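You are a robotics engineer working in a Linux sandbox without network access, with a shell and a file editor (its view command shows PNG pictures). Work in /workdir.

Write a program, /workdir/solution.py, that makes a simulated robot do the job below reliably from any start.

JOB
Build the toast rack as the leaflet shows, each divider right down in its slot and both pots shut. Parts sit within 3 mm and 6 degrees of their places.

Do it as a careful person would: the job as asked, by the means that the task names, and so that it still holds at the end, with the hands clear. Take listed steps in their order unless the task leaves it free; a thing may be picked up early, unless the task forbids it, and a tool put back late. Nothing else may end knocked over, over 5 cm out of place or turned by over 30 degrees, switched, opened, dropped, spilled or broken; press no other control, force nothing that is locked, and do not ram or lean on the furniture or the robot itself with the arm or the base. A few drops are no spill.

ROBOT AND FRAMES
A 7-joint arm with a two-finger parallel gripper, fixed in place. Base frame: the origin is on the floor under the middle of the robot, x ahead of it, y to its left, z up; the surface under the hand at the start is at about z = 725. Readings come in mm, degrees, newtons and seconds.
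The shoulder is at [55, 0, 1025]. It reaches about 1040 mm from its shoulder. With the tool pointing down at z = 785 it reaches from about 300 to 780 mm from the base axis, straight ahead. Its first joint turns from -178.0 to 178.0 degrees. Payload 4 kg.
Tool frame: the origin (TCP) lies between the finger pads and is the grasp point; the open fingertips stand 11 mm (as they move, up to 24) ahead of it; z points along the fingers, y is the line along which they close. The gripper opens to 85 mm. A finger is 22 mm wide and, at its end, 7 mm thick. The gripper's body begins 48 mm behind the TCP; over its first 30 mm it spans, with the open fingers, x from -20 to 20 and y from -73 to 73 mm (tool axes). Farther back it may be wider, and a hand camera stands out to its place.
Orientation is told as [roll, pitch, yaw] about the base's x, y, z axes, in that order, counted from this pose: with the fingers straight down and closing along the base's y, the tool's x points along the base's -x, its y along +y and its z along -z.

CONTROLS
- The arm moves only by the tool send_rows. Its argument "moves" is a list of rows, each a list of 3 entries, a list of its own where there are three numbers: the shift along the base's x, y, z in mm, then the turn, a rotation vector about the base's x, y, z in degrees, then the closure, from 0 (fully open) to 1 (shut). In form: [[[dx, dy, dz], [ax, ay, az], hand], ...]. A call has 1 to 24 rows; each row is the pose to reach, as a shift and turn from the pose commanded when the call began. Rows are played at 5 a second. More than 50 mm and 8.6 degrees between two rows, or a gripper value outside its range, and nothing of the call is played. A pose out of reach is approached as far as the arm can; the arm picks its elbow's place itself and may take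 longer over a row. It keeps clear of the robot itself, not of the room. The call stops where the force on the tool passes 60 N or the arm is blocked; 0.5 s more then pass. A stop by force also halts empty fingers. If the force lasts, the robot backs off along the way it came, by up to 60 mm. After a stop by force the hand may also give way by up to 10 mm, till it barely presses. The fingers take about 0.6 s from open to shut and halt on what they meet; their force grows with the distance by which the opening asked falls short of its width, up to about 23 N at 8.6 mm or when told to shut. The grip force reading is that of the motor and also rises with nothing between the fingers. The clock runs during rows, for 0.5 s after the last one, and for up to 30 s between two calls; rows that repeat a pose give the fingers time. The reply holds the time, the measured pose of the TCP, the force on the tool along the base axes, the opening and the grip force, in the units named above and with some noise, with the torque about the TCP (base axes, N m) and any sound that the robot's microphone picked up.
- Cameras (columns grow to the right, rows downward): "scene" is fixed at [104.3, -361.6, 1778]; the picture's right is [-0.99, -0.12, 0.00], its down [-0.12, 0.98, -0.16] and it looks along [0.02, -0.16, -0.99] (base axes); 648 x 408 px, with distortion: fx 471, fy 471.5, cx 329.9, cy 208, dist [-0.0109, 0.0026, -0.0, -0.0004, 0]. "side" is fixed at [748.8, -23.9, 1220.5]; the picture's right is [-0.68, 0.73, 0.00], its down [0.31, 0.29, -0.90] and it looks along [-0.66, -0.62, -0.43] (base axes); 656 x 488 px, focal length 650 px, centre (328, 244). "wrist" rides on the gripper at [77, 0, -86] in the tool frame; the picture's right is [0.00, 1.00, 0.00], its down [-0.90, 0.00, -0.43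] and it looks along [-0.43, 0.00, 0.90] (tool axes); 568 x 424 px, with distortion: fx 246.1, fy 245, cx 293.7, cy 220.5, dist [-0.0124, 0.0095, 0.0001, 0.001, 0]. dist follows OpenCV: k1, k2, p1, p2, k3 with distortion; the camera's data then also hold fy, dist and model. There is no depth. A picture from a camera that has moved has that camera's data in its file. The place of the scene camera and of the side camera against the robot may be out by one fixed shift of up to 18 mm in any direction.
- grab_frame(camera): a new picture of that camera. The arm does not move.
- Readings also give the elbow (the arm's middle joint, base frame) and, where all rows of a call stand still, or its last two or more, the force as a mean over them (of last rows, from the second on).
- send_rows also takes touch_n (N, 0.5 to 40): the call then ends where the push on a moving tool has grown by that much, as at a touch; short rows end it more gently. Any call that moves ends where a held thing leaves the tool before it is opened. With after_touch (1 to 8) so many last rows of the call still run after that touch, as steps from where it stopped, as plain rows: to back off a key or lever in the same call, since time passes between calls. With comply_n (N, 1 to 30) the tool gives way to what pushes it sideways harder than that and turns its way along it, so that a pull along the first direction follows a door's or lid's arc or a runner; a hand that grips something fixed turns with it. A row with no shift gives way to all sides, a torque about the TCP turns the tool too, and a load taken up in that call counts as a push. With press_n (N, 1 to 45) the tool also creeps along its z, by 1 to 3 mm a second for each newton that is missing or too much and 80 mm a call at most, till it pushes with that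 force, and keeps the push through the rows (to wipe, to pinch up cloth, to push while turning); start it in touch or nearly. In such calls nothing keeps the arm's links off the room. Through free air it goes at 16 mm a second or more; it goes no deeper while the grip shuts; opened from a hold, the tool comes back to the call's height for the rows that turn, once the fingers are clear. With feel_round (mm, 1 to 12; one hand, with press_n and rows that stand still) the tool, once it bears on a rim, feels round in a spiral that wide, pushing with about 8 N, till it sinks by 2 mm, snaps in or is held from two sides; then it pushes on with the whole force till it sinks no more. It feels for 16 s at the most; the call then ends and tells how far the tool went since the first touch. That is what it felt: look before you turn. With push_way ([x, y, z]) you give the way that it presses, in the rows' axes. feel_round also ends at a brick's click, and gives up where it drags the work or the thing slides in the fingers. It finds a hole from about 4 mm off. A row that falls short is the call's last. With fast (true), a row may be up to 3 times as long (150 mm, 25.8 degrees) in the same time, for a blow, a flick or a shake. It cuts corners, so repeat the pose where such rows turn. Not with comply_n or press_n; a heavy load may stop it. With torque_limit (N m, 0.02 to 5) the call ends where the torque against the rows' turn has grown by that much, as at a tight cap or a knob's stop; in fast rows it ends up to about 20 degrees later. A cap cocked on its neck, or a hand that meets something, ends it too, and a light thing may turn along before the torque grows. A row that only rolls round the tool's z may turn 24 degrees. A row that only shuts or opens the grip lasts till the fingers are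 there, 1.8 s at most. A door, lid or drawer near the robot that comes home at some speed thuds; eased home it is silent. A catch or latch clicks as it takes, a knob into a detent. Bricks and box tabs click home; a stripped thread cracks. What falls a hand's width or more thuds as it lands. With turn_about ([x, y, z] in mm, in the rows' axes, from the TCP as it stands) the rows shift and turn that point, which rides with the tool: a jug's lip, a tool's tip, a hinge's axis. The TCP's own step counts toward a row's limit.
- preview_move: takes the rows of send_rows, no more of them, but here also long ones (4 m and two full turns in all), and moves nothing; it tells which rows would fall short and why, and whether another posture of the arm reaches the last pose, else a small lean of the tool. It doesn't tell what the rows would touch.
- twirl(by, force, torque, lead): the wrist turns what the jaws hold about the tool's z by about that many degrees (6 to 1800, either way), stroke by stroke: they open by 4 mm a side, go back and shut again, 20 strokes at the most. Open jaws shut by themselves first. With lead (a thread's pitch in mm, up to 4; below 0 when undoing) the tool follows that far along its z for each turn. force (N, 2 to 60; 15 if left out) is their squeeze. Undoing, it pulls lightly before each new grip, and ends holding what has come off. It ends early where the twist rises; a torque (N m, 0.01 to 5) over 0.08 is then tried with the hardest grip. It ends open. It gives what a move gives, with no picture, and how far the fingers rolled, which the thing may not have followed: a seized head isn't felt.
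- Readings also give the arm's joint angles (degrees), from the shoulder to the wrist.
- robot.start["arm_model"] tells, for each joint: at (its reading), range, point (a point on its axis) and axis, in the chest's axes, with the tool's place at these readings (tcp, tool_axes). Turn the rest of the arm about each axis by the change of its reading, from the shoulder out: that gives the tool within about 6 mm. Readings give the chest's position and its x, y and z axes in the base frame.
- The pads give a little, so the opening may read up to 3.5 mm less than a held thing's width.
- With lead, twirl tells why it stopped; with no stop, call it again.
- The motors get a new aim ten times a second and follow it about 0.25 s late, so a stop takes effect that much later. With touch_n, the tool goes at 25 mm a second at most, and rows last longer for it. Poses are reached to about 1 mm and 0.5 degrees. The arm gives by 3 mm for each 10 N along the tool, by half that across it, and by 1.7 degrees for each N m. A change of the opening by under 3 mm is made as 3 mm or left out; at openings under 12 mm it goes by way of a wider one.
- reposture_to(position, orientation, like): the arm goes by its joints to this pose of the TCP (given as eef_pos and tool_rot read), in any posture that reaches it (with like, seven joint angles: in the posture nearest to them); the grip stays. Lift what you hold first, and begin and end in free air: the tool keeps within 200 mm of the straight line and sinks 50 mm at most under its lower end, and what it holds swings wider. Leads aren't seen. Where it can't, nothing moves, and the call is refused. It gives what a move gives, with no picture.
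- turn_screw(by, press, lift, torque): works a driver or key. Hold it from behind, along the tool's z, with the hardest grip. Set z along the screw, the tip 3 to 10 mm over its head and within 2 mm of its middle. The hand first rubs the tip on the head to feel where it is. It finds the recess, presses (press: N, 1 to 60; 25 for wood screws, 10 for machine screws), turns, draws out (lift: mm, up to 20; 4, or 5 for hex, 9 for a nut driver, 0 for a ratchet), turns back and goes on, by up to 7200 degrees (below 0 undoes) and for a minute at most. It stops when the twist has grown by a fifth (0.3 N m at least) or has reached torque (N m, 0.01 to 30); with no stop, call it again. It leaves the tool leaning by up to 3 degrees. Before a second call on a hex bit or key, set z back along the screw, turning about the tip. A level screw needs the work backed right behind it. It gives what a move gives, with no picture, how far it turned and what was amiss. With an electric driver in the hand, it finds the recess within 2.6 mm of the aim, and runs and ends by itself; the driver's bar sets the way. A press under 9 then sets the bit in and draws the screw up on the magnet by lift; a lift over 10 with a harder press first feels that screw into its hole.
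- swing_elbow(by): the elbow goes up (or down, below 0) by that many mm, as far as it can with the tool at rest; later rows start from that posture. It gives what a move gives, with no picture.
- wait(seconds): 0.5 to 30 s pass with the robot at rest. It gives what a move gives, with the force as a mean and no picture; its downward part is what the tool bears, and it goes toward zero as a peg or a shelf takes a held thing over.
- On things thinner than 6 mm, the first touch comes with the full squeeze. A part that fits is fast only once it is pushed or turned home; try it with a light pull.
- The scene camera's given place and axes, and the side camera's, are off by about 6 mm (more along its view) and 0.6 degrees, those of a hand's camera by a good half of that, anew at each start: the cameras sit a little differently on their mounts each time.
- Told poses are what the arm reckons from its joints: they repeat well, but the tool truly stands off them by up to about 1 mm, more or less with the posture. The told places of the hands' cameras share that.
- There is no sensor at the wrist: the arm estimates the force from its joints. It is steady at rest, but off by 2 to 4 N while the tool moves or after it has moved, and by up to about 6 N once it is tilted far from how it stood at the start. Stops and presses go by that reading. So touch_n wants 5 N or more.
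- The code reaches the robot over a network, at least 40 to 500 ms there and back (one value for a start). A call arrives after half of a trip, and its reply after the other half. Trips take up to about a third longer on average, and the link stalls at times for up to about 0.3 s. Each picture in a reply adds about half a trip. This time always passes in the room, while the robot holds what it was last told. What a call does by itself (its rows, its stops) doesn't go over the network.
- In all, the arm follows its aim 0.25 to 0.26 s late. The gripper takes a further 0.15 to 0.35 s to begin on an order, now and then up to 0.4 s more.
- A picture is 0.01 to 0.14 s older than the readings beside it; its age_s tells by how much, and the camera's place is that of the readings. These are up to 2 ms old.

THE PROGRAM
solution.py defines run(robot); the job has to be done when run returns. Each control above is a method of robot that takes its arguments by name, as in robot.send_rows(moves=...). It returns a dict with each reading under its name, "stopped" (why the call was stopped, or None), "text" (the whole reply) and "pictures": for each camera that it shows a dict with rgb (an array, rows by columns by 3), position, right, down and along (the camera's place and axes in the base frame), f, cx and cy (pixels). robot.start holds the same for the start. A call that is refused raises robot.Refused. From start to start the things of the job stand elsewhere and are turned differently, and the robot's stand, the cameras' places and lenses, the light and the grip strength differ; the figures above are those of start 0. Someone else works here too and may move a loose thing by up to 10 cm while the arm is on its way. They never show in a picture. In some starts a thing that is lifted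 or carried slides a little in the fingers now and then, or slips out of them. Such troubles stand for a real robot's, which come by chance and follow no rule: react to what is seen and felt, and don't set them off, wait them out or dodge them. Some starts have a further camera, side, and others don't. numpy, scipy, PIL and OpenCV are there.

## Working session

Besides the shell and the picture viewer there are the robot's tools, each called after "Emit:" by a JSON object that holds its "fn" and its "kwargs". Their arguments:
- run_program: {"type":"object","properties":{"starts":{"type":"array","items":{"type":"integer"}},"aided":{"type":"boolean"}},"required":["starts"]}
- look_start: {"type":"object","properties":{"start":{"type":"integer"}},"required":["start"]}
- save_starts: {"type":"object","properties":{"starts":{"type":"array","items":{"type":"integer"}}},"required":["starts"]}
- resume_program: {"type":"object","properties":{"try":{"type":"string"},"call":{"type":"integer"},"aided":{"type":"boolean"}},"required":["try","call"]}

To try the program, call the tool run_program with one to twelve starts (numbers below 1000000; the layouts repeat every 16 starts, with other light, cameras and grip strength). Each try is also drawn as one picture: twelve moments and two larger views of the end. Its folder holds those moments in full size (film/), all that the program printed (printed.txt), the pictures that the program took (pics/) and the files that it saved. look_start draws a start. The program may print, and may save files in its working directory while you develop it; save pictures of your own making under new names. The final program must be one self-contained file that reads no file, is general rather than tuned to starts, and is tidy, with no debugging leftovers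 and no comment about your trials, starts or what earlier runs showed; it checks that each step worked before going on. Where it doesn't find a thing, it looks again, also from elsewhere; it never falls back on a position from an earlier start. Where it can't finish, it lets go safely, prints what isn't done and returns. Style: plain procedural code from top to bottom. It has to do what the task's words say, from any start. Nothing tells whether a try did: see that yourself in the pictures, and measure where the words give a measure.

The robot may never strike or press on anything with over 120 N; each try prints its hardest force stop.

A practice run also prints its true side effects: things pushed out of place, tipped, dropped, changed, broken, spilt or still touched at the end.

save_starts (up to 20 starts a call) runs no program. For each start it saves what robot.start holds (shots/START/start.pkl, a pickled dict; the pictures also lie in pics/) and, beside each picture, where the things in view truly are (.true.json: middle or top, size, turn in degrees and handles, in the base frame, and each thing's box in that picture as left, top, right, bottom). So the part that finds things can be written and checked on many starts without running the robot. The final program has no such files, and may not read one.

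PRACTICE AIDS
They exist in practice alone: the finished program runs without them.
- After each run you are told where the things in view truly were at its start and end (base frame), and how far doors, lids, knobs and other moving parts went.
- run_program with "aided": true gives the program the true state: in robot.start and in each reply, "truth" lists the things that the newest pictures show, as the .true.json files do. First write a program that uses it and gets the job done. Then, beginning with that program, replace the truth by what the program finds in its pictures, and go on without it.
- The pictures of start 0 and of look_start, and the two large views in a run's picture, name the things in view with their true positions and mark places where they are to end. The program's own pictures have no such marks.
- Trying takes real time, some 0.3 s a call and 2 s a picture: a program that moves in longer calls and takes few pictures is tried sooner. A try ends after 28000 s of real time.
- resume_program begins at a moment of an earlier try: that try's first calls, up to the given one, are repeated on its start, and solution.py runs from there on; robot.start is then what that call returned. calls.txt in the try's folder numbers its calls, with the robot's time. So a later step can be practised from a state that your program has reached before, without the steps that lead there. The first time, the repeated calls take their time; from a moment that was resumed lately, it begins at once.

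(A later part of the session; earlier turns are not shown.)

View /workdir/pics/a.png

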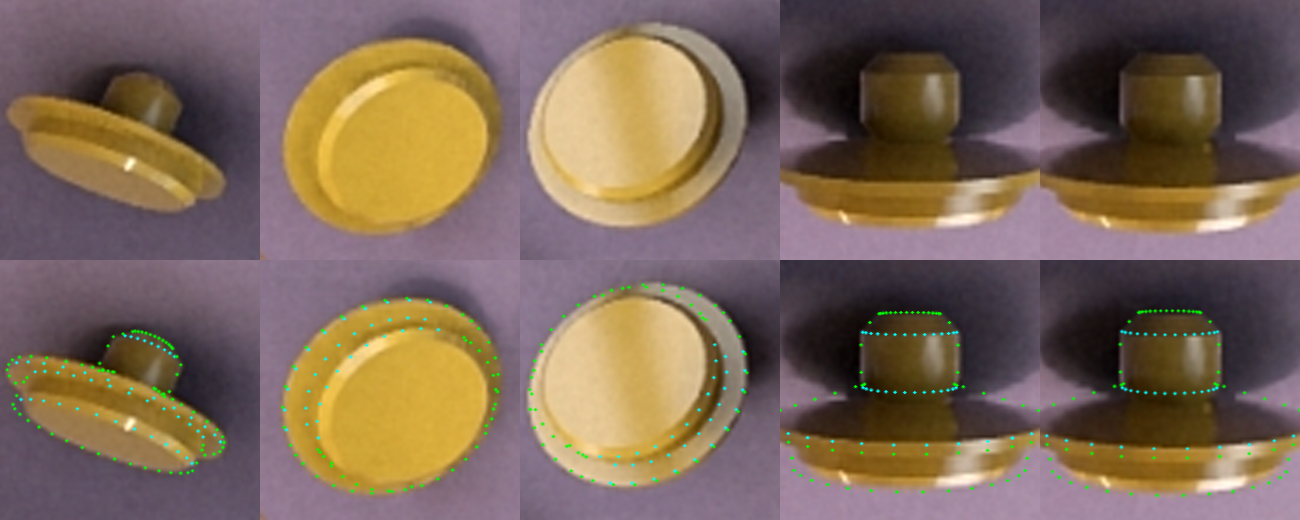

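```bash
cd /workdir/dev; ls; cat src/10_shapes.py src/15_state.py
```

```text
aided.py
ba1.py
bad1.pkl
bad2.pkl
base_lib.py
build.py
c1.py
c2.py
chk.py
col.pkl
col2.py
col3.pkl
col4.pkl
collect.py
devtail.py
dist.py
ed.py
final_018.py
g9.pkl
geo.py
h.py
m.py
o1.txt
o2.txt
p1.txt
p2.txt
r20_new.pkl
r20_old.pkl
r20_x.pkl
r23_a.pkl
r23_b.pkl
sm.py
src
src_016
src_017
src_018
t1.py
t10.py
t11.py
t12.py
t13.py
t14.py
t15.py
t16.py
t17.py
t18.py
t19.py
t2.py
t20.py
t21.py
t22.py
t23.py
t3.py
t4.py
t5.py
t6.py
t7.py
t8.py
t9.py
v.py
x_chaos.py
x_drag.py
x_face.py
x_feel.py
z1.py
z10.py
z11.py
z12.py
z13.py
z14.py
z2.py
z3.py
z4.py
z5.py
z6.py
z7.py
z8.py
z9.py
"""Build the toast rack, guided by the wrist camera.

Every thing is found by fitting its shape to the edges in the pictures. Each part is picked,
measured again in the fingers, lowered into its place under a touch guard and then checked.
A part that has slipped, fallen or been moved is searched for and, if need be, set down and
taken anew. Lengths are mm, angles degrees, poses 4 x 4 matrices in the robot's base frame.
"""
import functools

import cv2
import numpy as np
from numpy.linalg import inv, norm
from scipy import ndimage
from scipy.spatial.transform import Rotation


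# ---------------------------------------------------------------- poses

def shift(x, y, z):
    pose = np.eye(4)
    pose[:3, 3] = x, y, z
    return pose


def turn(x, y, z):
    pose = np.eye(4)
    pose[:3, :3] = cv2.Rodrigues(np.radians(np.array([x, y, z], float)))[0]
    return pose


def apply(pose, points):
    return points @ pose[:3, :3].T + pose[:3, 3]


def raised(pose, height):
    return shift(0, 0, height) @ pose


def unit(vectors):
    return vectors / np.maximum(norm(vectors, axis=-1, keepdims=True), 1e-9)


def dot(a, b):
    return (a * b).sum(-1)


def angle(a, b):
    return np.degrees(np.arccos(np.clip(dot(unit(a), unit(b)), -1, 1)))


def turn_between(start, end):
    """The rotation vector, in base axes, that takes one pose's axes to the other's."""
    return Rotation.from_matrix(end[:3, :3] @ start[:3, :3].T).as_rotvec(degrees=True)


def swing(a, b):
    """The shortest turn from direction a to direction b, as a rotation vector."""
    return unit(np.cross(a, b)) * angle(a, b)


UP = np.array([0.0, 0.0, 1.0])
FINGERS_DOWN = turn(0, 180, 0)


# ---------------------------------------------------------------- shapes

def prism(outline, bottom, top):
    """Rings of corners of an outline in x and y, drawn out along z."""
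    outline = np.array(outline, float)
    middle = np.tile(outline.mean(0), (len(outline), 1))
    return np.array([np.c_[ring, np.full(len(ring), z)] for ring, z in
                     ((middle, bottom), (outline, bottom), (outline, top), (middle, top))])


def block(x0, x1, y0, y1, z0, z1):
    return prism([(x0, y0), (x1, y0), (x1, y1), (x0, y1)], z0, z1)


def lathe(profile, sides=32):
    """Rings of corners of a profile of (radius, z), spun round z."""
    a = np.arange(sides) * 2 * np.pi / sides
    return np.array([np.c_[r * np.cos(a), r * np.sin(a), np.full(sides, z)] for r, z in profile])


def triangles_of(rings):
    a, d = rings[:-1], rings[1:]
    b, c = np.roll(a, -1, 1), np.roll(d, -1, 1)
    faces = np.concatenate([np.stack([a, b, c], 2), np.stack([a, c, d], 2)]).reshape(-1, 3, 3)
    return faces[norm(np.cross(faces[:, 1] - faces[:, 0], faces[:, 2] - faces[:, 0]), axis=1) > 1e-6]


def edges_of(rings, step):
    """Samples along the edges: place, direction and the normals of the two faces that meet."""
    a, d = rings[:-1], rings[1:]
    b, c = np.roll(a, -1, 1), np.roll(d, -1, 1)
    normals = unit(np.cross(c - a, d - b))
    round_rings = np.stack([d[:-1], c[:-1], normals[:-1], normals[1:]], 2).reshape(-1, 4, 3)
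    across_rings = np.stack([a, d, np.roll(normals, 1, 1), normals], 2).reshape(-1, 4, 3)
    samples = []
    for start, end, one, other in np.concatenate([round_rings, across_rings]):
        length = norm(end - start)
        if length > 0.5 and one @ other < 0.999:
            count = max(1, round(length / step))
            samples += [(start + (end - start) * (k + 0.5) / count, (end - start) / length, one, other)
                        for k in range(count)]
    return np.array(samples)


def shape(bodies, step, holes=()):
    """Triangles, edge samples and scattered skin points of some bodies, with the rims of holes."""
    faces = np.concatenate([triangles_of(rings) for rings in bodies])
    edges = np.concatenate([edges_of(rings, step) for rings in bodies])
    rims = np.concatenate([edges[:0]] + [edges_of(rings[::-1], step) for rings in holes])
    rims = rims[rims[:, 2, 2] < -0.9]
    rims[:, 2] = UP
    spans = np.cross(faces[:, 1] - faces[:, 0], faces[:, 2] - faces[:, 0])
    areas = norm(spans, axis=1) / 2
    dice = np.random.default_rng(0)
    picks = dice.choice(len(faces), int(areas.sum() / 2), p=areas / areas.sum())
    skin = (faces[picks] * dice.dirichlet([1, 1, 1], len(picks))[:, :, None]).sum(1)
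    corners = faces.reshape(-1, 3)
    middle = (corners.min(0) + corners.max(0)) / 2
    return dict(faces=faces, edges=np.concatenate([edges, rims]),
                is_hole=np.arange(len(edges) + len(rims)) >= len(edges),
                skin=skin, normals=unit(spans)[picks],
                middle=middle, radius=norm(corners - middle, axis=1).max())


def slot_hole(x, y, top):
    return block(x - 3.4, x + 3.4, y - 22.3, y + 22.3, top - SLOT_DEPTH, top - 1.2)


def divider_shape(height, ring=False, bevel=0.8):
    """A slice of toast standing on its tenon, x across its faces and y along its width."""
    half = [(26, SLOT_DEPTH), (26, height - 21.5), (28.3, height - 17.7), (29, height - 13.5), (28.2, height - 9),
            (26.2, height - 5), (22.8, height - 2.5), (12, height - 0.8)]
    outline = np.array(half + [(0, height)] + [(-y, z) for y, z in half[::-1]])
    middle = np.array([0, (height + SLOT_DEPTH) / 2])
    face = outline - bevel * (outline - middle) / [27, height - middle[1]]
    flats, rim = prism(face, -3, 3), prism(outline, bevel - 3, 3 - bevel)
    bodies = [np.concatenate([flats[:2], rim[1:3], flats[2:]]), block(-22, 22, 0, SLOT_DEPTH + bevel, -2.9, 2.9)]
    if ring:
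        tube = [(17 + 3 * np.cos(a), 3 * np.sin(a)) for a in np.radians(range(0, 361, 30))]
        bodies.append(lathe(tube, 24) + [0, height + 16.5, 0])
    return shape([rings[..., [2, 0, 1]] for rings in bodies], 3)


def board_shape(slots):
    """A prep board, without its dark lower bevel, and the slotted holder on it."""
    arc = np.radians([0, 30, 60, 90])
    quarter = np.c_[94 + 16 * np.cos(arc), 134 + 16 * np.sin(arc)]
    half = np.concatenate([quarter, quarter[::-1] * [-1, 1]])
    bodies = [prism(np.concatenate([half, -half]), 2.8, 8), block(-95, 95, 30, 110, 8, HOLDER_TOP)]
    return shape(bodies, 8, [slot_hole(x, HOLDER_ROW, HOLDER_TOP) for x in slots])


SLOT_DEPTH, WELL_DEPTH, PLUG_DEPTH = 11.5, 9.0, 6.5
BASE_TOP, SLOT_ROW, WELL_ROW = 20.0, 36.5, -42.2
HOLDER_TOP, HOLDER_ROW = 23.0, 70.0
POT_HEIGHT = 36.0
TABLE = 725.0
HOLDER_SLOTS = {'pink': (-72, -24, 24, 72), 'purple': (-48, 0, 48)}

BASE = shape([block(-95, 95, -77.5, 77.5, 0, BASE_TOP)], 5,
             [slot_hole(x, SLOT_ROW, BASE_TOP) for x in range(-75, 76, 25)]
             + [lathe([(0, 11), (24, 11), (24, 18.8), (0, 18.8)]) + [x, WELL_ROW, 0] for x in (-45, 45)])
POT = shape([lathe([(0, 0), (22.7, 0), (22.7, POT_HEIGHT), (20, POT_HEIGHT), (20, 3), (0, 3)])], 4)
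LID = shape([lathe([(0, 0), (19.5, 0), (19.5, PLUG_DEPTH), (23.5, PLUG_DEPTH), (23.5, 7.8),
                    (7.9, 13), (7.9, 22), (5, 24.8), (0, 24.8)])], 4)


# ---------------------------------------------------------------- the hand and its grasps

SHOULDER = np.array([55.0, 0.0, 1025.0])
FULL_OPENING = 85.3
CAMERA = np.array([77.0, 0.0, -86.0])
UPPER_ARM, FOREARM, WRIST_TO_TCP = 421.0, 314.0, 309.5
WRIST_BOXES = [(-38, 38, -43, 43, -150, -76), (38, 100, -15, 15, -118, -78), (-68, -35, -15, 15, -120, -80),
               (-47, 88, -47, 47, -172, -146), (-47, 47, -47, 47, -360, -140)]


def fingertip(opening):
    """How far the fingertips stand ahead of the TCP."""
    return np.sqrt(56.7 ** 2 - (opening / 2 - 5.5) ** 2) - 32


def gripper_boxes(opening):
    """Pads, links, knuckles and palm in the tool frame, as x, y and z ranges."""
    y, tip = opening / 2, fingertip(opening)
    finger = [(-11, 11, y, y + 7.5, tip - 38, tip), (-13.5, 13.5, y + 3, y + 16, tip - 45, tip - 18),
              (-19.5, 19.5, y - 4, y + 33, -90, tip - 40), (-8, 8, y, 64, -90, tip - 55)]
    other = [(x0, x1, -y1, -y0, z0, z1) for x0, x1, y0, y1, z0, z1 in finger]
    return finger + other + [(-20, 20, -y, y, -90, -49)]


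@functools.lru_cache
def hand_points(opening):
    """Points over the surface of hand and wrist, and the room that each needs below it."""
    points, room = [], []
    for box, need in zip(gripper_boxes(opening) + WRIST_BOXES, (0, 2, 3, 3) * 2 + (3,) + (8,) * 5):
        low, high = np.array(box[::2]), np.array(box[1::2])
        grid = np.array(np.meshgrid(*[np.linspace(a, b, int((b - a) / (5 + need / 2)) + 2)
                                      for a, b in zip(low, high)])).reshape(3, -1).T
        points.append(grid[((grid == low) | (grid == high)).any(1)])
        room.append(np.full(len(points[-1]), need))
    return np.concatenate(points), np.concatenate(room)


def pinch(frame, lean, depth, width, cost):
    """A grasp at a frame's origin on a part. It closes along the frame's y, leans about that
    line, and its lowest corner reaches some depth below the origin."""
    slide = 11 * np.clip(lean / 35, -1, 1)
    sink = depth - (11 - abs(slide)) * abs(np.sin(np.radians(lean)))
    tool = frame @ shift(0, 0, -sink) @ turn(0, lean, 0) @ shift(-slide, 0, fingertip(width)) @ FINGERS_DOWN
    return dict(in_hand=inv(tool), width=width, cost=cost)


def either_way(*angles):
    return sorted({sign * a for a in angles for sign in (1, -1)})


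def divider_grasps(height):
    """By the edges at the crown or the flanks, with a pad's corner where it lies flat, or by the faces."""
    crown, flat = shift(0, 0, height - 14), turn(0, 90, 0)
    grasps = [pinch(crown @ turn(0, a, 0), 0, depth, 57.4, cost) for depth, cost in ((18, 0), (12, 0.5))
              for a in either_way(0, 8, 16, 24, 35, 45, 60, 75, 90)]
    grasps += [pinch(shift(0, 0, 22) @ turn(0, a, 0), 0, 10, 52, 1) for a in either_way(90, 110, 130, 155, 180)]
    for frame, way in ((flat, -1), (inv(flat), 1)):
        grasps += [pinch(shift(0, 0, height - 34) @ frame, way * a, 2.2, 52, 1.5) for a in either_way(0, 20)]
        grasps += [pinch(shift(0, 0, height - 29) @ frame, way * a, 2.2, 52, 1.5) for a in (35, 45, 55)]
        grasps += [pinch(crown @ frame, way * a, 2.2, 57.4, 3) for a in (-20, 0, 20, 35, 45, 55)]
        grasps += [pinch(shift(0, 0, 18) @ frame, way * a, 2.2, 52, 4) for a in either_way(0, 20, 35, 50)]
        if height < 75:
            lengthwise = shift(0, 0, height / 2) @ frame @ turn(0, 0, 90)
            grasps += [pinch(lengthwise, a, 2.2, height, 4) for a in either_way(0, 20, 35, 50)]
    for a in either_way(0, 20, 45, 65, 90, 115, 135, 180):
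        rim = 1 / max(abs(np.cos(np.radians(a))) / (height / 2), abs(np.sin(np.radians(a))) / 27)
        across = shift(0, 0, height / 2) @ turn(a, 0, 0) @ turn(0, 0, 90)
        grasps.append(pinch(across @ shift(0, 0, rim - 12), 0, 9, 6, 4))
    for grasp in grasps:
        sight = unit(apply(inv(grasp['in_hand']), CAMERA))
        grasp['cost'] += 4 * max(0, 1 - abs(sight[0]) / 0.33)   # seen edge-on, a slide would not show
    return grasps


def pot_grasps():
    return ([pinch(shift(0, 0, 28) @ turn(0, a, 0), 0, 15 - abs(a) / 15, 46, 0)
             for a in either_way(0, 10, 20, 30, 45, 60, 90)]
            + [pinch(shift(0, 0, 12) @ turn(0, a, 0), 0, 11, 46, 0.5) for a in either_way(120, 135, 150, 180)])


def lid_grasps():
    """By the knob, or across the rim where the lid lies upside down."""
    return ([pinch(shift(0, 0, 18), a, 4.6, 16, 0) for a in either_way(0, 10, 20, 30, 45)]
            + [pinch(shift(0, 0, 7) @ turn(0, a, 0), 0, 7, 47, 2) for a in either_way(*range(60, 181, 15))])


# ---------------------------------------------------------------- the job

FURNITURE = ['base', 'pink board', 'purple board']
DIVIDERS = [('handle', 'brass', 89.5, 0),
            ('left tall divider', 'walnut', 86.5, -25), ('right tall divider', 'walnut', 86.5, 25),
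            ('left medium divider', 'cherry', 71.5, -50), ('right medium divider', 'cherry', 71.5, 50),
            ('left low divider', 'maple', 56.5, -75), ('right low divider', 'maple', 56.5, 75)]
POTS = [('yellow', -45), ('red', 45)]
PARTS = [name for name, *_ in DIVIDERS] + [f'{colour} {kind}' for kind in ('pot', 'lid') for colour, _ in POTS]

arm = {}        # the robot, its time, the tool's pose, the opening, the closure asked and the part held
rig = {}        # the camera's mount and colour cast; the table's height, its top and what clutters it
things = {}     # name: shape, colour, pose (None while it is not known) and how to handle it


def station(on, seat, depth, topple=np.eye(4)):
    """A place to put a part: its pose on some thing, how deep it sinks in, and how it then topples."""
    return dict(on=on, seat=seat, depth=depth, topple=topple)


def place_of(stop):
    return things[stop['on']]['pose'] @ stop['seat']


def holder_stations():
    return [station(f'{colour} board', shift(x, HOLDER_ROW, HOLDER_TOP - SLOT_DEPTH), SLOT_DEPTH)
            for colour, slots in HOLDER_SLOTS.items() for x in slots]


def seats_for(part):
    """The stations that a part fits: its own, and the holders' slots or the other pot."""
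    if part['shape'] is LID:
        stops = [things[f'{colour} lid']['goal'] for colour, _ in POTS]
    else:
        stops = [part['goal']] + ([] if part['round'] else holder_stations())
    return [stop for stop in stops if things[stop['on']]['pose'] is not None]


def seat_of(part, pose, distance=2.2, degrees=4.5):
    """The station in which a part at some pose sits, if any."""
    return next((stop for stop in seats_for(part) if alike(part, pose, place_of(stop), distance, degrees)), None)


def set_out_things():
    """The things of the job, with each part's place as the leaflet shows it. A part's rests are
    pairs of tilts about its y: how it may be let go on a flat spot, and how it then lies.
    Its sheen is how much of its colour it may lose at a glancing angle."""
    def add(name, colour, form, **more):
        things[name] = dict(name=name, colour=colour, shape=form, pose=None, done=False,
                            pushes=[], missed_at=None, **more)

    things.clear()
    add('base', 'marble', BASE, top=BASE_TOP)
    for colour, slots in HOLDER_SLOTS.items():
        add(f'{colour} board', colour, board_shape(slots), top=8)
    for name, colour, height, x in DIVIDERS:
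        add(name, colour, divider_shape(height, ring=name == 'handle'), round=False, sheen=0.55,
            grasps=divider_grasps(height), rests=[(90, 90), (55, 90), (125, 90)],
            goal=station('base', shift(x, SLOT_ROW, BASE_TOP - SLOT_DEPTH), SLOT_DEPTH))
    for colour, x in POTS:
        add(f'{colour} pot', colour, POT, round=True, sheen=0.3,
            grasps=pot_grasps(), rests=[(0, 0), (25, 0), (90, 90)],
            goal=station('base', shift(x, WELL_ROW, BASE_TOP - WELL_DEPTH), WELL_DEPTH))
        add(f'{colour} lid', colour, LID, round=True, sheen=0.1,
            grasps=lid_grasps(), rests=[(0, 0), (45, 0), (65, 0)],
            goal=station(f'{colour} pot', shift(0, 0, POT_HEIGHT - PLUG_DEPTH), PLUG_DEPTH))
```

```bash
cd /workdir/dev; cat src/20_vision.py src/25_search.py
```

```text
# ---------------------------------------------------------------- pictures

# Hue and saturation range in the plane of ln(R/G) and ln(G/B), and the range of ln(brightness)
# against the picture's general level. Some colours have a second range where the camera clips them.
COLOURS = {
    'marble': (0, 0.0, 0.02, -0.9, 2.0), 'mat': (-100, 0.0, 0.1, -1.2, -0.4),
    'pink': (6, 0.17, 0.33, -2.0, 1.0), 'purple': (-72, 0.18, 0.32, -2.0, 1.0),
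    'brass': (66, 0.55, 1.6, -1.5, 1.0), 'walnut': (30, 0.24, 0.46, -1.8, -0.5),
    'cherry': (33, 0.56, 1.0, -1.4, 0.4), 'maple': (52, 0.28, 0.46, -0.9, 1.0),
    'yellow': (79, 0.55, 1.5, -1.2, 1.0), 'red': (6, 0.55, 1.5, -1.7, 0.6),
    'table': (56, 0.28, 0.46, -0.9, 0.6),
}
IN_GLARE = {
    'brass': (80, 0.25, 0.9, -0.4, 2.0), 'cherry': (49, 0.6, 1.1, -0.4, 1.0), 'maple': (86, 0.2, 0.27, 0.0, 2.0),
    'yellow': (96, 0.3, 0.9, -0.4, 2.0), 'table': (72, 0.1, 0.25, 0.0, 1.0),
}
TRUE_TINTS = {'marble': (0, 0), 'pink': (0.2, 0.02), 'purple': (0.075, -0.22)}


def make_view(picture, tool, opening):
    """A wrist picture made ready for fitting, with the tool's pose and the gripper's triangles."""
    rgb = cv2.GaussianBlur(picture['rgb'].astype(np.float32), (0, 0), 0.6)
    logs = np.log(rgb + 6)
    light = np.log(rgb.mean(2) + 6)
    gripper = np.concatenate([triangles_of(block(*box)) for box in gripper_boxes(opening) + WRIST_BOXES[:1]])
    return dict(picture=picture, rgb=rgb, tint=logs[..., :2] - logs[..., 1:], tool=tool,
                light=light - np.percentile(light[:len(light) * 3 // 5], 70),
                gripper=apply(tool, gripper), likeness={})


def misfit(view, hue, pale, rich, dark, bright):
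    """How far each pixel lies from a range of colours."""
    a, b = (np.moveaxis(view['tint'], 2, 0) - rig['cast'][:, None, None]).astype(np.float32)
    cos, sin = np.float32([np.cos(np.radians(hue)), np.sin(np.radians(hue))])
    along, across = a * cos + b * sin, b * cos - a * sin
    return ((across / (0.045 + 0.11 * np.clip(along, 0, rich))) ** 2
            + ((along - np.clip(along, pale, rich)) / (0.045 + 0.15 * pale)) ** 2
            + ((view['light'] - np.clip(view['light'], dark, bright)) / 0.2) ** 2)


def likeness(view, colour):
    """For each pixel, from 0 to 1, how well it suits a colour, and suits it better than the others."""
    if not view['likeness']:
        misfits = {name: misfit(view, *ranges) for name, ranges in COLOURS.items()}
        too_dim = (np.maximum(222 - view['rgb'][..., 0], 0) / 12) ** 2
        for name, ranges in IN_GLARE.items():
            misfits[name] = np.minimum(misfits[name], misfit(view, *ranges) + too_dim)
        least = np.min(list(misfits.values()), 0)
        view['likeness'] = {name: np.exp(0.4 * least - 0.8 * value) for name, value in misfits.items()}
    return view['likeness'][colour]


def eye_of(view):
    return (view['tool'] @ rig['mount'])[:3, 3]


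def project(view, points):
    """Pixel places of points; those behind the camera land far outside the picture."""
    picture = view['picture']
    x, y, z = np.moveaxis(apply(inv(view['tool'] @ rig['mount']), points), -1, 0)
    z = np.maximum(z, 0.4 * np.hypot(x, y) + 1e-6)
    x, y = x / z, y / z
    k1, k2, p1, p2, k3 = picture.get('dist', np.zeros(5))
    r = x * x + y * y
    radial = 1 + np.clip(r * (k1 + r * (k2 + r * k3)), -0.2, 0.2)
    u = x * radial + 2 * p1 * x * y + p2 * (r + 2 * x * x)
    v = y * radial + 2 * p2 * x * y + p1 * (r + 2 * y * y)
    return np.stack([picture['f'] * u + picture['cx'], picture.get('fy', picture['f']) * v + picture['cy']], -1)


def in_picture(view, pixels, border=4):
    rows, columns = view['light'].shape
    return ((pixels > border) & (pixels < [columns - 1 - border, rows - 1 - border])).all(-1)


def sample(image, pixels, outside=0.0):
    """The image's values at a two-dimensional array of pixel places."""
    return cv2.remap(image, pixels.astype(np.float32), None, cv2.INTER_LINEAR, borderValue=outside)


def hidden(points, eye, faces):
    """Which points have one of the triangles between them and the eye."""
    a, b, c = np.moveaxis(faces - eye, 1, 0)
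    walls = np.stack([np.cross(b, a), np.cross(c, b), np.cross(a, c)])
    volume = dot(a, walls[1])
    front = volume > 0
    shares = walls[:, front] @ (points - eye).T
    return ((shares > 0).all(0) & (shares.sum(0) > volume[front, None])).any(0)


def middle_of(thing, pose):
    return apply(pose, thing['shape']['middle'])


def pose_in(view, thing):
    """Where a thing is in a view; one that is held rides with the tool."""
    return view['tool'] @ thing['in_hand'] if thing is arm['held'] else thing['pose']


def blockers(view, thing, pose):
    """The triangles of the gripper and of the known things that may hide a thing."""
    eye, faces = eye_of(view), [view['gripper']]
    ray = middle_of(thing, pose) - eye
    for other in things.values():
        if other is not thing and pose_in(view, other) is not None:
            other_ray = middle_of(other, pose_in(view, other)) - eye
            spread = thing['shape']['radius'] / norm(ray) + other['shape']['radius'] / norm(other_ray)
            if np.radians(angle(ray, other_ray)) < 1.1 * spread:
                faces.append(apply(pose_in(view, other), other['shape']['faces']))
    return np.concatenate(faces)


# ---------------------------------------------------------------- fitting shapes to edges

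def visible_edges(view, thing, pose, screen):
    """The thing's edge samples in sight: their places, the way each moves outward in the picture (in
    pixels per mm), their pixels and outward normals there, their foreshortened lengths, how much of
    their colour a glancing view may wash out, and which lie on the outline."""
    form, eye = thing['shape'], eye_of(view)
    points = apply(pose, form['edges'][:, 0])
    along, one, other = np.moveaxis(form['edges'][:, 1:] @ pose[:3, :3].T, 1, 0)
    rays = unit(points - eye)
    one_faces, other_faces = -dot(rays, one), -dot(rays, other)
    outline = ((one_faces > 0) != (other_faces > 0)) | form['is_hole']
    crease = (np.minimum(one_faces, other_faces) > 0.15) & (dot(one, other) < 0.8)
    if thing['name'] in FURNITURE:  # its sides may be lost in shade, so every rim of a well-seen face counts
        outline = (np.maximum(one_faces, other_faces) > 0.3) & (dot(one, other) < 0.8) | form['is_hole']
    pixels, outward = project(view, points), np.cross(rays, along)
    lengths = norm(outward, axis=1)
    keep = (outline | crease) & in_picture(view, pixels) & (lengths > 0.1)
    outward = unit(outward * dot(outward, np.where(form['is_hole'][:, None], other, one + other))[:, None])
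    probes = points + np.where(form['is_hole'][:, None], 1.5 * one, 0.5 * (one + other))
    keep[keep] = ~hidden(probes[keep], eye, np.concatenate([screen, apply(pose, form['faces'])]))
    points, along, outward, pixels = points[keep], along[keep], outward[keep], pixels[keep]
    normals = unit(project(view, points + 0.1 * along) - pixels)[:, ::-1] * [1, -1]
    gain = dot(project(view, points + 0.1 * outward) - pixels, normals)[:, None] / 0.1
    sheen = np.clip(1 - np.maximum(one_faces, other_faces) / 0.5, 0.1, thing.get('sheen', 0.1))
    return points, outward * abs(gain), pixels, normals * np.sign(gain), lengths[keep], sheen[keep], outline[keep]


def match_edges(view, thing, pose, screen, reach):
    """Look along each edge sample's normal, up to reach pixels, for the edge in the picture."""
    points, pulls, pixels, normals, lengths, sheen, outline = visible_edges(view, thing, pose, screen)
    if not len(points):
        return points, pulls, lengths, lengths, lengths, outline
    steps = np.arange(-reach - 2, reach + 2.1, 0.5)
    line = pixels[:, None] + normals[:, None] * steps[:, None]
    beside = normals[:, None, ::-1] * [1, -1]
    colours = sum(sample(view['rgb'], line + k * beside) for k in (-1, 0, 1)) / 3
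    suits = sample(likeness(view, thing['colour']), line)
    contrast = norm(colours[:, 5:-3] - colours[:, 3:-5], axis=2) / (colours[:, 4:-4].mean(2) + 25)
    sharp = norm(colours[:, 2:] - colours[:, :-2], axis=2)
    before, here, after = sharp[:, 2:-4], sharp[:, 3:-3], sharp[:, 4:-2]
    inside, outside = np.maximum(suits[:, :-8], suits[:, 1:-7]), suits[:, 8:]
    as_outline = (sheen[:, None] + (1 - sheen[:, None]) * inside) * (1 - 0.5 * outside)
    as_crease = 0.1 + 0.6 * np.sqrt(inside * outside)
    merit = ((here >= np.maximum(before, after)) * contrast / (contrast + 0.12)
             * np.where(outline[:, None], as_outline, as_crease))
    steps = steps[4:-4]
    best = (np.arange(len(points)), np.argmax(merit * np.exp(-(steps / (reach + 1)) ** 2), axis=1))
    bend = np.maximum(2 * here - before - after, 1e-6)[best]
    offsets = steps[best[1]] + np.clip((after - before)[best] / bend / 4, -0.25, 0.25)
    return points, pulls, offsets, merit[best], lengths, outline


def edge_equations(view, thing, pose, screen, reach):
    """Weighted rows that tie a small shift and turn of the thing to the offsets of its edges."""
    points, pulls, offsets, merit, lengths, outline = match_edges(view, thing, pose, screen, reach)
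    weights = np.sqrt(merit * lengths * (outline | (reach <= 4)) / (1 + (offsets / (0.4 * reach)) ** 2))
    return points, pulls * weights[:, None], offsets * weights


def motion_rows(points, pulls, frame):
    """How the offsets change with a shift and a turn of the points, in a frame's axes."""
    return np.c_[pulls @ frame[:3, :3], np.radians(np.cross(points - frame[:3, 3], pulls)) @ frame[:3, :3]]


def fit(thing, pose, views, slack, frame=None, reaches=(8, 6, 4, 3, 2, 1.5)):
    """Move a pose onto the edges in the views. Slack is how far it may be out, as three shifts
    and three turns in the frame's axes (by default the thing's own, about its middle)."""
    frame = pose @ shift(*thing['shape']['middle']) if frame is None else frame
    screens = [blockers(view, thing, pose) for view in views]
    start, change, stiffness = inv(frame) @ pose, np.zeros(6), 1 / np.array(slack, float) ** 2
    for reach in reaches:
        points, pulls, offsets = map(np.concatenate, zip(*[
            edge_equations(view, thing, pose, screen, reach) for view, screen in zip(views, screens)]))
        rows = motion_rows(points, pulls, frame @ shift(*change[:3]))
        trust = 2 / reach
        change += np.linalg.solve(trust * rows.T @ rows + np.diag(stiffness),
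                                  trust * rows.T @ offsets - stiffness * change)
        pose = frame @ shift(*change[:3]) @ turn(*change[3:]) @ start
    return pose


def support(thing, pose, views):
    """How well the views bear a pose out: the share of its outline that shows as an edge of the
    right colour, and a score over all its edges for choosing between poses."""
    _, _, offsets, merit, lengths, outline = map(np.concatenate, zip(*[
        match_edges(view, thing, pose, blockers(view, thing, pose), 1.5) for view in views]))
    found = np.minimum(merit / 0.3, 1) * np.exp(-offsets ** 2 / 2)
    share = found @ (lengths * outline) / (lengths @ outline + 3)
    return share, (found - np.where(outline, 0.45, 0.3)) @ lengths


def best_fit(thing, guesses, views, slack, **options):
    """Fit each guess and return the best pose with its share of outline found."""
    poses = [fit(thing, guess, views, slack, **options) for guess in guesses]
    shares, scores = zip(*[support(thing, pose, views) for pose in poses])
    return poses[np.argmax(scores)], shares[np.argmax(scores)]


def calibrate(thing, views):
    """Find the camera's true mount and the table's height from views of a thing that stands flat."""
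    stiffness = 1 / np.array([20, 20, 10, 0.02, 0.02, 20, 4, 4, 4, 0.6, 0.6, 0.6]) ** 2
    start, mount, change = thing['pose'], rig['mount'], np.zeros(12)
    for reach in (10, 8, 6, 4, 3, 2, 1.5, 1.5):
        rows, offsets = [], []
        for view in views:
            screen = blockers(view, thing, thing['pose'])
            points, pulls, offset = edge_equations(view, thing, thing['pose'], screen, reach)
            rows.append(np.c_[motion_rows(points, pulls, thing['pose']),
                              -motion_rows(points, pulls, view['tool'] @ rig['mount'])])
            offsets.append(offset)
        rows, offsets = np.concatenate(rows), np.concatenate(offsets)
        change += np.linalg.solve(rows.T @ rows + np.diag(stiffness), rows.T @ offsets - stiffness * change)
        thing['pose'] = start @ shift(*change[:3]) @ turn(0, 0, change[5])
        rig['mount'] = mount @ shift(*change[6:9]) @ turn(*change[9:])
    rig['table'] = thing['pose'][2, 3]
    log('calibration', change, rig['table'])  #DBG


def balance_colours(thing, views):
    """Take the camera's colour cast from the top of the base or of a board."""
    top = apply(thing['pose'], lattice((0, -20), 50, [thing['top']], 5)[0])
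    tints = [sample(view['tint'], project(view, top))[sample(covered(view, []), project(view, top), 1) == 0]
             for view in views]
    rig['cast'] = np.median(np.concatenate(tints), 0) - TRUE_TINTS[thing['colour']]
    for view in views:
        view['likeness'] = {}
# ---------------------------------------------------------------- searching

# The slack, as three shifts and three turns, that a fit leaves to:
LOOSE = (6, 6, 6, 15, 15, 15)               # a part that may lie any way
RESTING = (6, 6, 0.5, 0.1, 0.1, 10)         # a part that rests on a flat surface
STILL = (1.5, 1.5, 0.8, 1, 1, 1)            # a part that has been measured before
SEATED = (0.4, 0.4, 0.2, 0.4, 0.5, 0.4)     # a part that sits in a slot, a well or a pot
IN_WELL = (1, 1, 0.2, 0.3, 0.3, 0.1)        # a pot, which has some play in its well
FLAT = (8, 8, 0.3, 0.02, 0.02, 5)           # the base or a board, flat on the table
STANDING = (2, 2, 0.4, 0.1, 0.1, 0.7)       # the base or a board that has been measured before

FAINT, SEEN, SURE = 0.3, 0.45, 0.65         # shares of a thing's outline that show in the pictures
AJAR = 0.19                                 # the gape that tells a pot's mouth from its bottom or its lid

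# Headings and tilts in which a pot or a lid may come to lie.
ROUND_LIES = [(0, 0)] + [(a, 25) for a in (0, 120, 240)] + [(a, b) for a in (0, 90, 180, 270) for b in (90, 140)]


def silhouette(view, faces):
    mask = np.zeros(view['light'].shape, np.uint8)
    for corners in project(view, faces):
        cv2.fillConvexPoly(mask, corners.round().astype(np.int32), 1)
    return mask


def covered(view, others):
    """The pixels taken up by the gripper and by some known things."""
    faces = [view['gripper']] + [apply(pose_in(view, other), other['shape']['faces']) for other in others]
    return cv2.dilate(silhouette(view, np.concatenate(faces)), np.ones((3, 3)))


def off_table(view):
    """The pixels that look past the table's edge."""
    picture, camera = view['picture'], view['tool'] @ rig['mount']
    v, u = np.indices(view['light'].shape)
    rays = np.dstack([u - picture['cx'], v - picture['cy'], np.full(u.shape, picture['f'])]) @ camera[:3, :3].T
    lengths = (rig['table'] - camera[2, 3]) / np.minimum(rays[..., 2:], -1)
    return 1 - height_at(rig['table top'], camera[:3, 3] + lengths * rays)


def lattice(middle, half_size, heights, step):
    """Points on a square grid round a place, at some heights, as an array over z, y and x."""
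    ticks = np.arange(-half_size, half_size + 0.1, step)
    z, y, x = np.meshgrid(heights, middle[1] + ticks, middle[0] + ticks, indexing='ij')
    return np.stack([x, y, z], -1).astype(np.float32)


def gather(points, views, images, masks):
    """The mean of the images where they show some points in space, and how many of them do."""
    total, count = 0, 0
    for view, image, mask in zip(views, images, masks):
        pixels = project(view, points.reshape(-1, points.shape[-2], 3))
        shown = 1 - sample(mask, pixels, 1).astype(np.float32)
        total, count = total + shown * sample(image.astype(np.float32), pixels), count + shown
    return (total / np.maximum(count, 1)).reshape(points.shape[:-1]), count.reshape(points.shape[:-1])


def peaks(values, spacing, count):
    """Indices of the highest local maxima."""
    places = np.argwhere((values == ndimage.maximum_filter(values, spacing)) & (values >= 0.4 * values.max()))
    return [tuple(place) for place in places[np.argsort(-values[tuple(places.T)])[:count]]]


def find_flat(thing, views, span):
    """Find the base or a board, within some span of the middle of the work area: a bright
    rectangle of its colour that lies flat on the table."""
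    points = lattice(rig['middle'], span + 200, [rig['table'] + thing['top']], 5)[0]
    images = [likeness(view, thing['colour']) * np.clip(1 + view['light'] / 0.5, 0, 1) for view in views]
    suits = gather(points, views, images, [covered(view, []) for view in views])[0]
    half = thing['shape']['faces'].max((0, 1))[:2]
    window, yaws, scores = lattice((0, 0), 210, [0], 5)[0], np.arange(0, 180, 4), []
    for yaw in yaws:
        beyond = (abs(apply(turn(0, 0, -yaw), window))[..., :2] - half).max(-1)
        inside, band = beyond < 0, (beyond > 0) & (beyond < 20)
        scores.append(cv2.filter2D(suits, -1, inside / inside.sum() - band / band.sum()))
    within = norm(points[..., :2] - rig['middle'][:2], axis=-1) < span
    guesses = [shift(*points[place][:2], rig['table']) @ turn(0, 0, yaws[np.argmax(scores, 0)[place]] + flip)
               for place in peaks(np.max(scores, 0) * within, 15, 4) for flip in (0, 180)]
    pose, share = best_fit(thing, guesses, views, FLAT, reaches=(12, 10, 8, 6, 4, 3, 2))
    log('flat', thing['name'], pose[:3, 3], share, len(guesses))  #DBG
    return pose if share > FAINT else None


def rough_poses(thing, points, suits):
    """Poses that lay the thing's skin, but not its surroundings, in a volume of its colour."""
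    form, dice = thing['shape'], np.random.default_rng(0)
    edges = form['edges'][dice.choice(len(form['edges']), 60)]
    probes = np.concatenate([form['skin'][:30], edges[:30, 0] - 2 * unit(edges[:30, 2] + edges[:30, 3]),
                             edges[:, 0] + 5 * unit(edges[:, 2] + edges[:, 3])]) - form['middle']
    weights = np.r_[np.full(60, 1.0), np.full(60, -0.6)] / 60
    origin, cell = points[0, 0, 0], points[0, 0, 1, 0] - points[0, 0, 0, 0]

    def score(places, turns):
        cells = ((probes @ turns.as_matrix().transpose(0, 2, 1) + places[:, None] - origin) / cell + 0.5).astype(int)
        z, y, x = np.moveaxis(np.clip(cells[..., ::-1], 0, np.array(suits.shape) - 1), -1, 0)
        return suits[z, y, x] @ weights

    chance = (suits.astype(float) ** 3).ravel() + 1e-9
    places = points.reshape(-1, 3)[dice.choice(chance.size, 5000, p=chance / chance.sum())]
    turns = Rotation.random(5000, random_state=dice)
    best = np.argsort(-score(places, turns))[:40]
    for size in np.geomspace(1, 0.15, 10):
        parents = np.repeat(best, 30)
        steps = dice.normal(size=(len(parents), 6)) * size * (np.arange(len(parents)) % 30 > 0)[:, None]
        places, turns = places[parents] + 6 * steps[:, :3], Rotation.from_rotvec(0.25 * steps[:, 3:]) * turns[parents]
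        scores = score(places, turns)
        best = scores.reshape(-1, 30).argmax(1) + 30 * np.arange(40)
    poses = []
    for k in best[np.argsort(-scores[best])]:
        pose = shift(*places[k]) @ turn(*turns[k].as_rotvec(degrees=True)) @ shift(*-form['middle'])
        if not any(alike(thing, pose, other, 8, 20) for other in poses):
            poses.append(pose)
    return poses[:4]


def misplacement(part, pose, other):
    """The distance and the angle between two poses of a part, its symmetry set aside."""
    tilt = angle(pose[:3, 2], other[:3, 2])
    spin = 0 if part['round'] else 90 - abs(90 - angle(pose[:3, 0], other[:3, 0]))
    return norm(middle_of(part, pose) - middle_of(part, other)), max(tilt, spin)


def alike(part, pose, other, distance, degrees):
    apart, turned = misplacement(part, pose, other)
    return apart < distance and turned < degrees


def evidence(view, part):
    """Where a view shows a part's colour: with its highlights filled in, and without the bare table."""
    suits = likeness(view, part['colour'])
    if part['round']:
        return np.maximum(suits, ndimage.binary_fill_holes(suits > 0.5))
    table = likeness(view, 'table') * (1 - covered(view, known(FURNITURE)))
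    level = cv2.blur(table * view['light'], (91, 91)) / (cv2.blur(table, (91, 91)) + 1e-3)
    return suits * (1 - table * np.clip(1.6 - (view['light'] - level) / 0.14, 0, 1))


def known(names):
    return [things[name] for name in names if things[name]['pose'] is not None]


def lying(names):
    return [thing for thing in known(names) if thing is not arm['held']]


def nearest_views(point, views, count):
    """The closest of the views that show a point clear of the fingers."""
    showing = [view for view in views if in_picture(view, project(view, point), 15)
               and not hidden(point[None], eye_of(view), view['gripper'])[0]]
    return sorted(showing, key=lambda view: norm(eye_of(view) - point))[:count]


def laid_down(part, pose, ground):
    """The nearest pose with a round part standing on, or a divider lying flat on, what is below its middle."""
    middle = middle_of(part, pose)
    axis = pose[:3, 2] if part['round'] else pose[:3, 0] * np.sign(pose[2, 0])
    pose = shift(*middle) @ turn(*swing(axis, UP)) @ shift(*-middle) @ pose
    return raised(pose, height_at(ground, middle) - apply(pose, part['shape']['faces'])[..., 2].min())


def upended(part, pose):
    middle = shift(*part['shape']['middle'])
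    return pose @ middle @ turn(180, 0, 0) @ inv(middle)


def gape(pose, views):
    """By how much the rim of a pot at some pose is brighter than what lies within it."""
    rings = apply(pose, lathe([(radius, POT_HEIGHT) for radius in (14, 15.5, 17, 19.5, 20.3, 21.1, 22)]))
    lights = [sample(view['light'], project(view, rings)) for view in views
              if angle(eye_of(view) - rings.mean((0, 1)), pose[:3, 2]) < 78]
    return np.median([light[3:].max(0) - light[:3].mean(0) for light in lights]) if lights else AJAR


def belied(part, pose, views):
    """Whether a pot's mouth speaks against a pose: it is at the pot's other end, or gapes where a lid would be."""
    if part['shape'] is POT:
        return gape(pose, views) < gape(upended(part, pose), views)
    stop = seat_of(part, pose, 10, 40) if part['shape'] is LID else None
    return bool(stop) and gape(things[stop['on']]['pose'], views) > AJAR


def settle(part, guesses, views):
    """The best pose near some guesses, which may have the part the wrong way round, and its share.
    Lying flat and sitting in a station are likelier than other poses; sinking in and floating are absurd."""
    if part['shape'] is POT and (part['done'] or things[part['colour'] + ' lid']['done']):
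        return best_fit(part, guesses, views, IN_WELL)
    middle = shift(*part['shape']['middle'])
    pose = best_fit(part, guesses, views, LOOSE)[0] @ middle
    if part['round']:
        others = [pose @ turn(180, 0, 0)] + [shift(*pose[:3, 3]) @ turn(0, 0, heading) @ turn(0, tilt, 0)
                                             for heading, tilt in ROUND_LIES]
    else:
        others = [pose @ turn(spin, 0, 0) for spin in (90, 180, 270)]
    poses = [fit(part, guess @ inv(middle), views, LOOSE) for guess in [pose] + others]
    ground = height_map(known(FURNITURE), rig['table'], 1)
    best = poses[2] if part['round'] else max(poses, key=lambda pose: support(part, pose, views)[1])
    poses.append(fit(part, laid_down(part, best, ground), views, RESTING, shift(*middle_of(part, best))))
    likely = [0.08 * (part['round'] and pose[2, 2] > 0.8) for pose in poses]
    likely[-1] += 0.1
    stop = seat_of(part, poses[0], 15, 25)
    if stop:
        poses.append(fit(part, place_of(stop), views, SEATED, reaches=(4, 3, 2, 1.5)))
        likely.append(0.35)
    shares, scores = np.array([support(part, pose, views) for pose in poses]).T
    skins = [apply(pose, part['shape']['skin']) for pose in poses]
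    props = height_map([other for other in lying(things) if other is not part], rig['table'], 5)
    sunk = np.array([-clearance(skin, ground) for skin in skins])
    absurd = (sunk > SLOT_DEPTH + 3) | np.array([clearance(skin, props) > 15 for skin in skins])
    best = np.argmax(scores + abs(scores).max() * (likely - 0.1 * (sunk > 4) - absurd))
    pose, share = poses[best], shares[best] * (1 - absurd[best])
    if belied(part, pose, views):
        pose, share = (upended(part, pose), share) if part['shape'] is POT else (pose, 0)
    return levelled(pose) if part['round'] else pose, share


def levelled(pose):
    """The same pose of a round part, spun so that its y lies level."""
    return pose @ turn(0, 0, np.degrees(np.arctan2(pose[2, 1], pose[2, 0])))


def in_seats(part, views):
    """Try a part in each free station that it fits. Returns the best pose and its share."""
    finds = []
    for pose in map(place_of, seats_for(part)):
        close = nearest_views(middle_of(part, pose), views, 4)
        taken = any(norm((other['pose'] - pose)[:3, 3]) < 10 for other in lying(PARTS) if other is not part)
        if close and not taken and not belied(part, pose, close):
            finds.append((pose, support(part, fit(part, pose, close, STILL, reaches=(5, 4, 3, 2, 1.5)), close)[0]))
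    return max(finds, key=lambda find: find[1], default=(None, 0))


def anywhere(part, views):
    """Search the work area for a part, however it lies. Returns poses and shares, the likeliest first."""
    others = [other for other in known(PARTS) if other is not part]
    masks = [covered(view, others) | off_table(view) for view in views]
    images = [np.log(evidence(view, part) + 0.05) for view in views]
    ground = height_map(known(FURNITURE), np.where(rig['clutter'] > 0, np.inf, rig['table']), 1)
    astray = cv2.distanceTransform(1 - work_area(), cv2.DIST_L2, 3) * MAP_CELL

    def volume(points):
        suits, count = gather(points, views, images, masks)
        return np.exp(suits) * np.minimum(count / 2, 1) ** 2 * (points[..., 2] > height_at(ground, points) - 2)

    points = lattice(rig['middle'], 520, rig['table'] + np.arange(3, 80, 7), 7)
    chance = ndimage.gaussian_filter(volume(points), 1.3, mode='constant') / (1 + height_at(astray, points) / 100)
    finds = []
    for place in peaks(chance, 9, 4):
        close = nearest_views(points[place], views, 5)
        if len(close) > 1:
            near = lattice(points[place], part['shape']['radius'] + 35, rig['table'] + np.arange(-4, 140, 2), 2)
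            finds.append(settle(part, rough_poses(part, near, volume(near)), close))
            log('   search', part['name'], points[place], middle_of(part, finds[-1][0]), finds[-1][0][:3, 2], finds[-1][1])  #DBG
    return sorted(finds, key=lambda find: min(height_at(astray, middle_of(part, find[0])) / 250, 0.25) - find[1])
```

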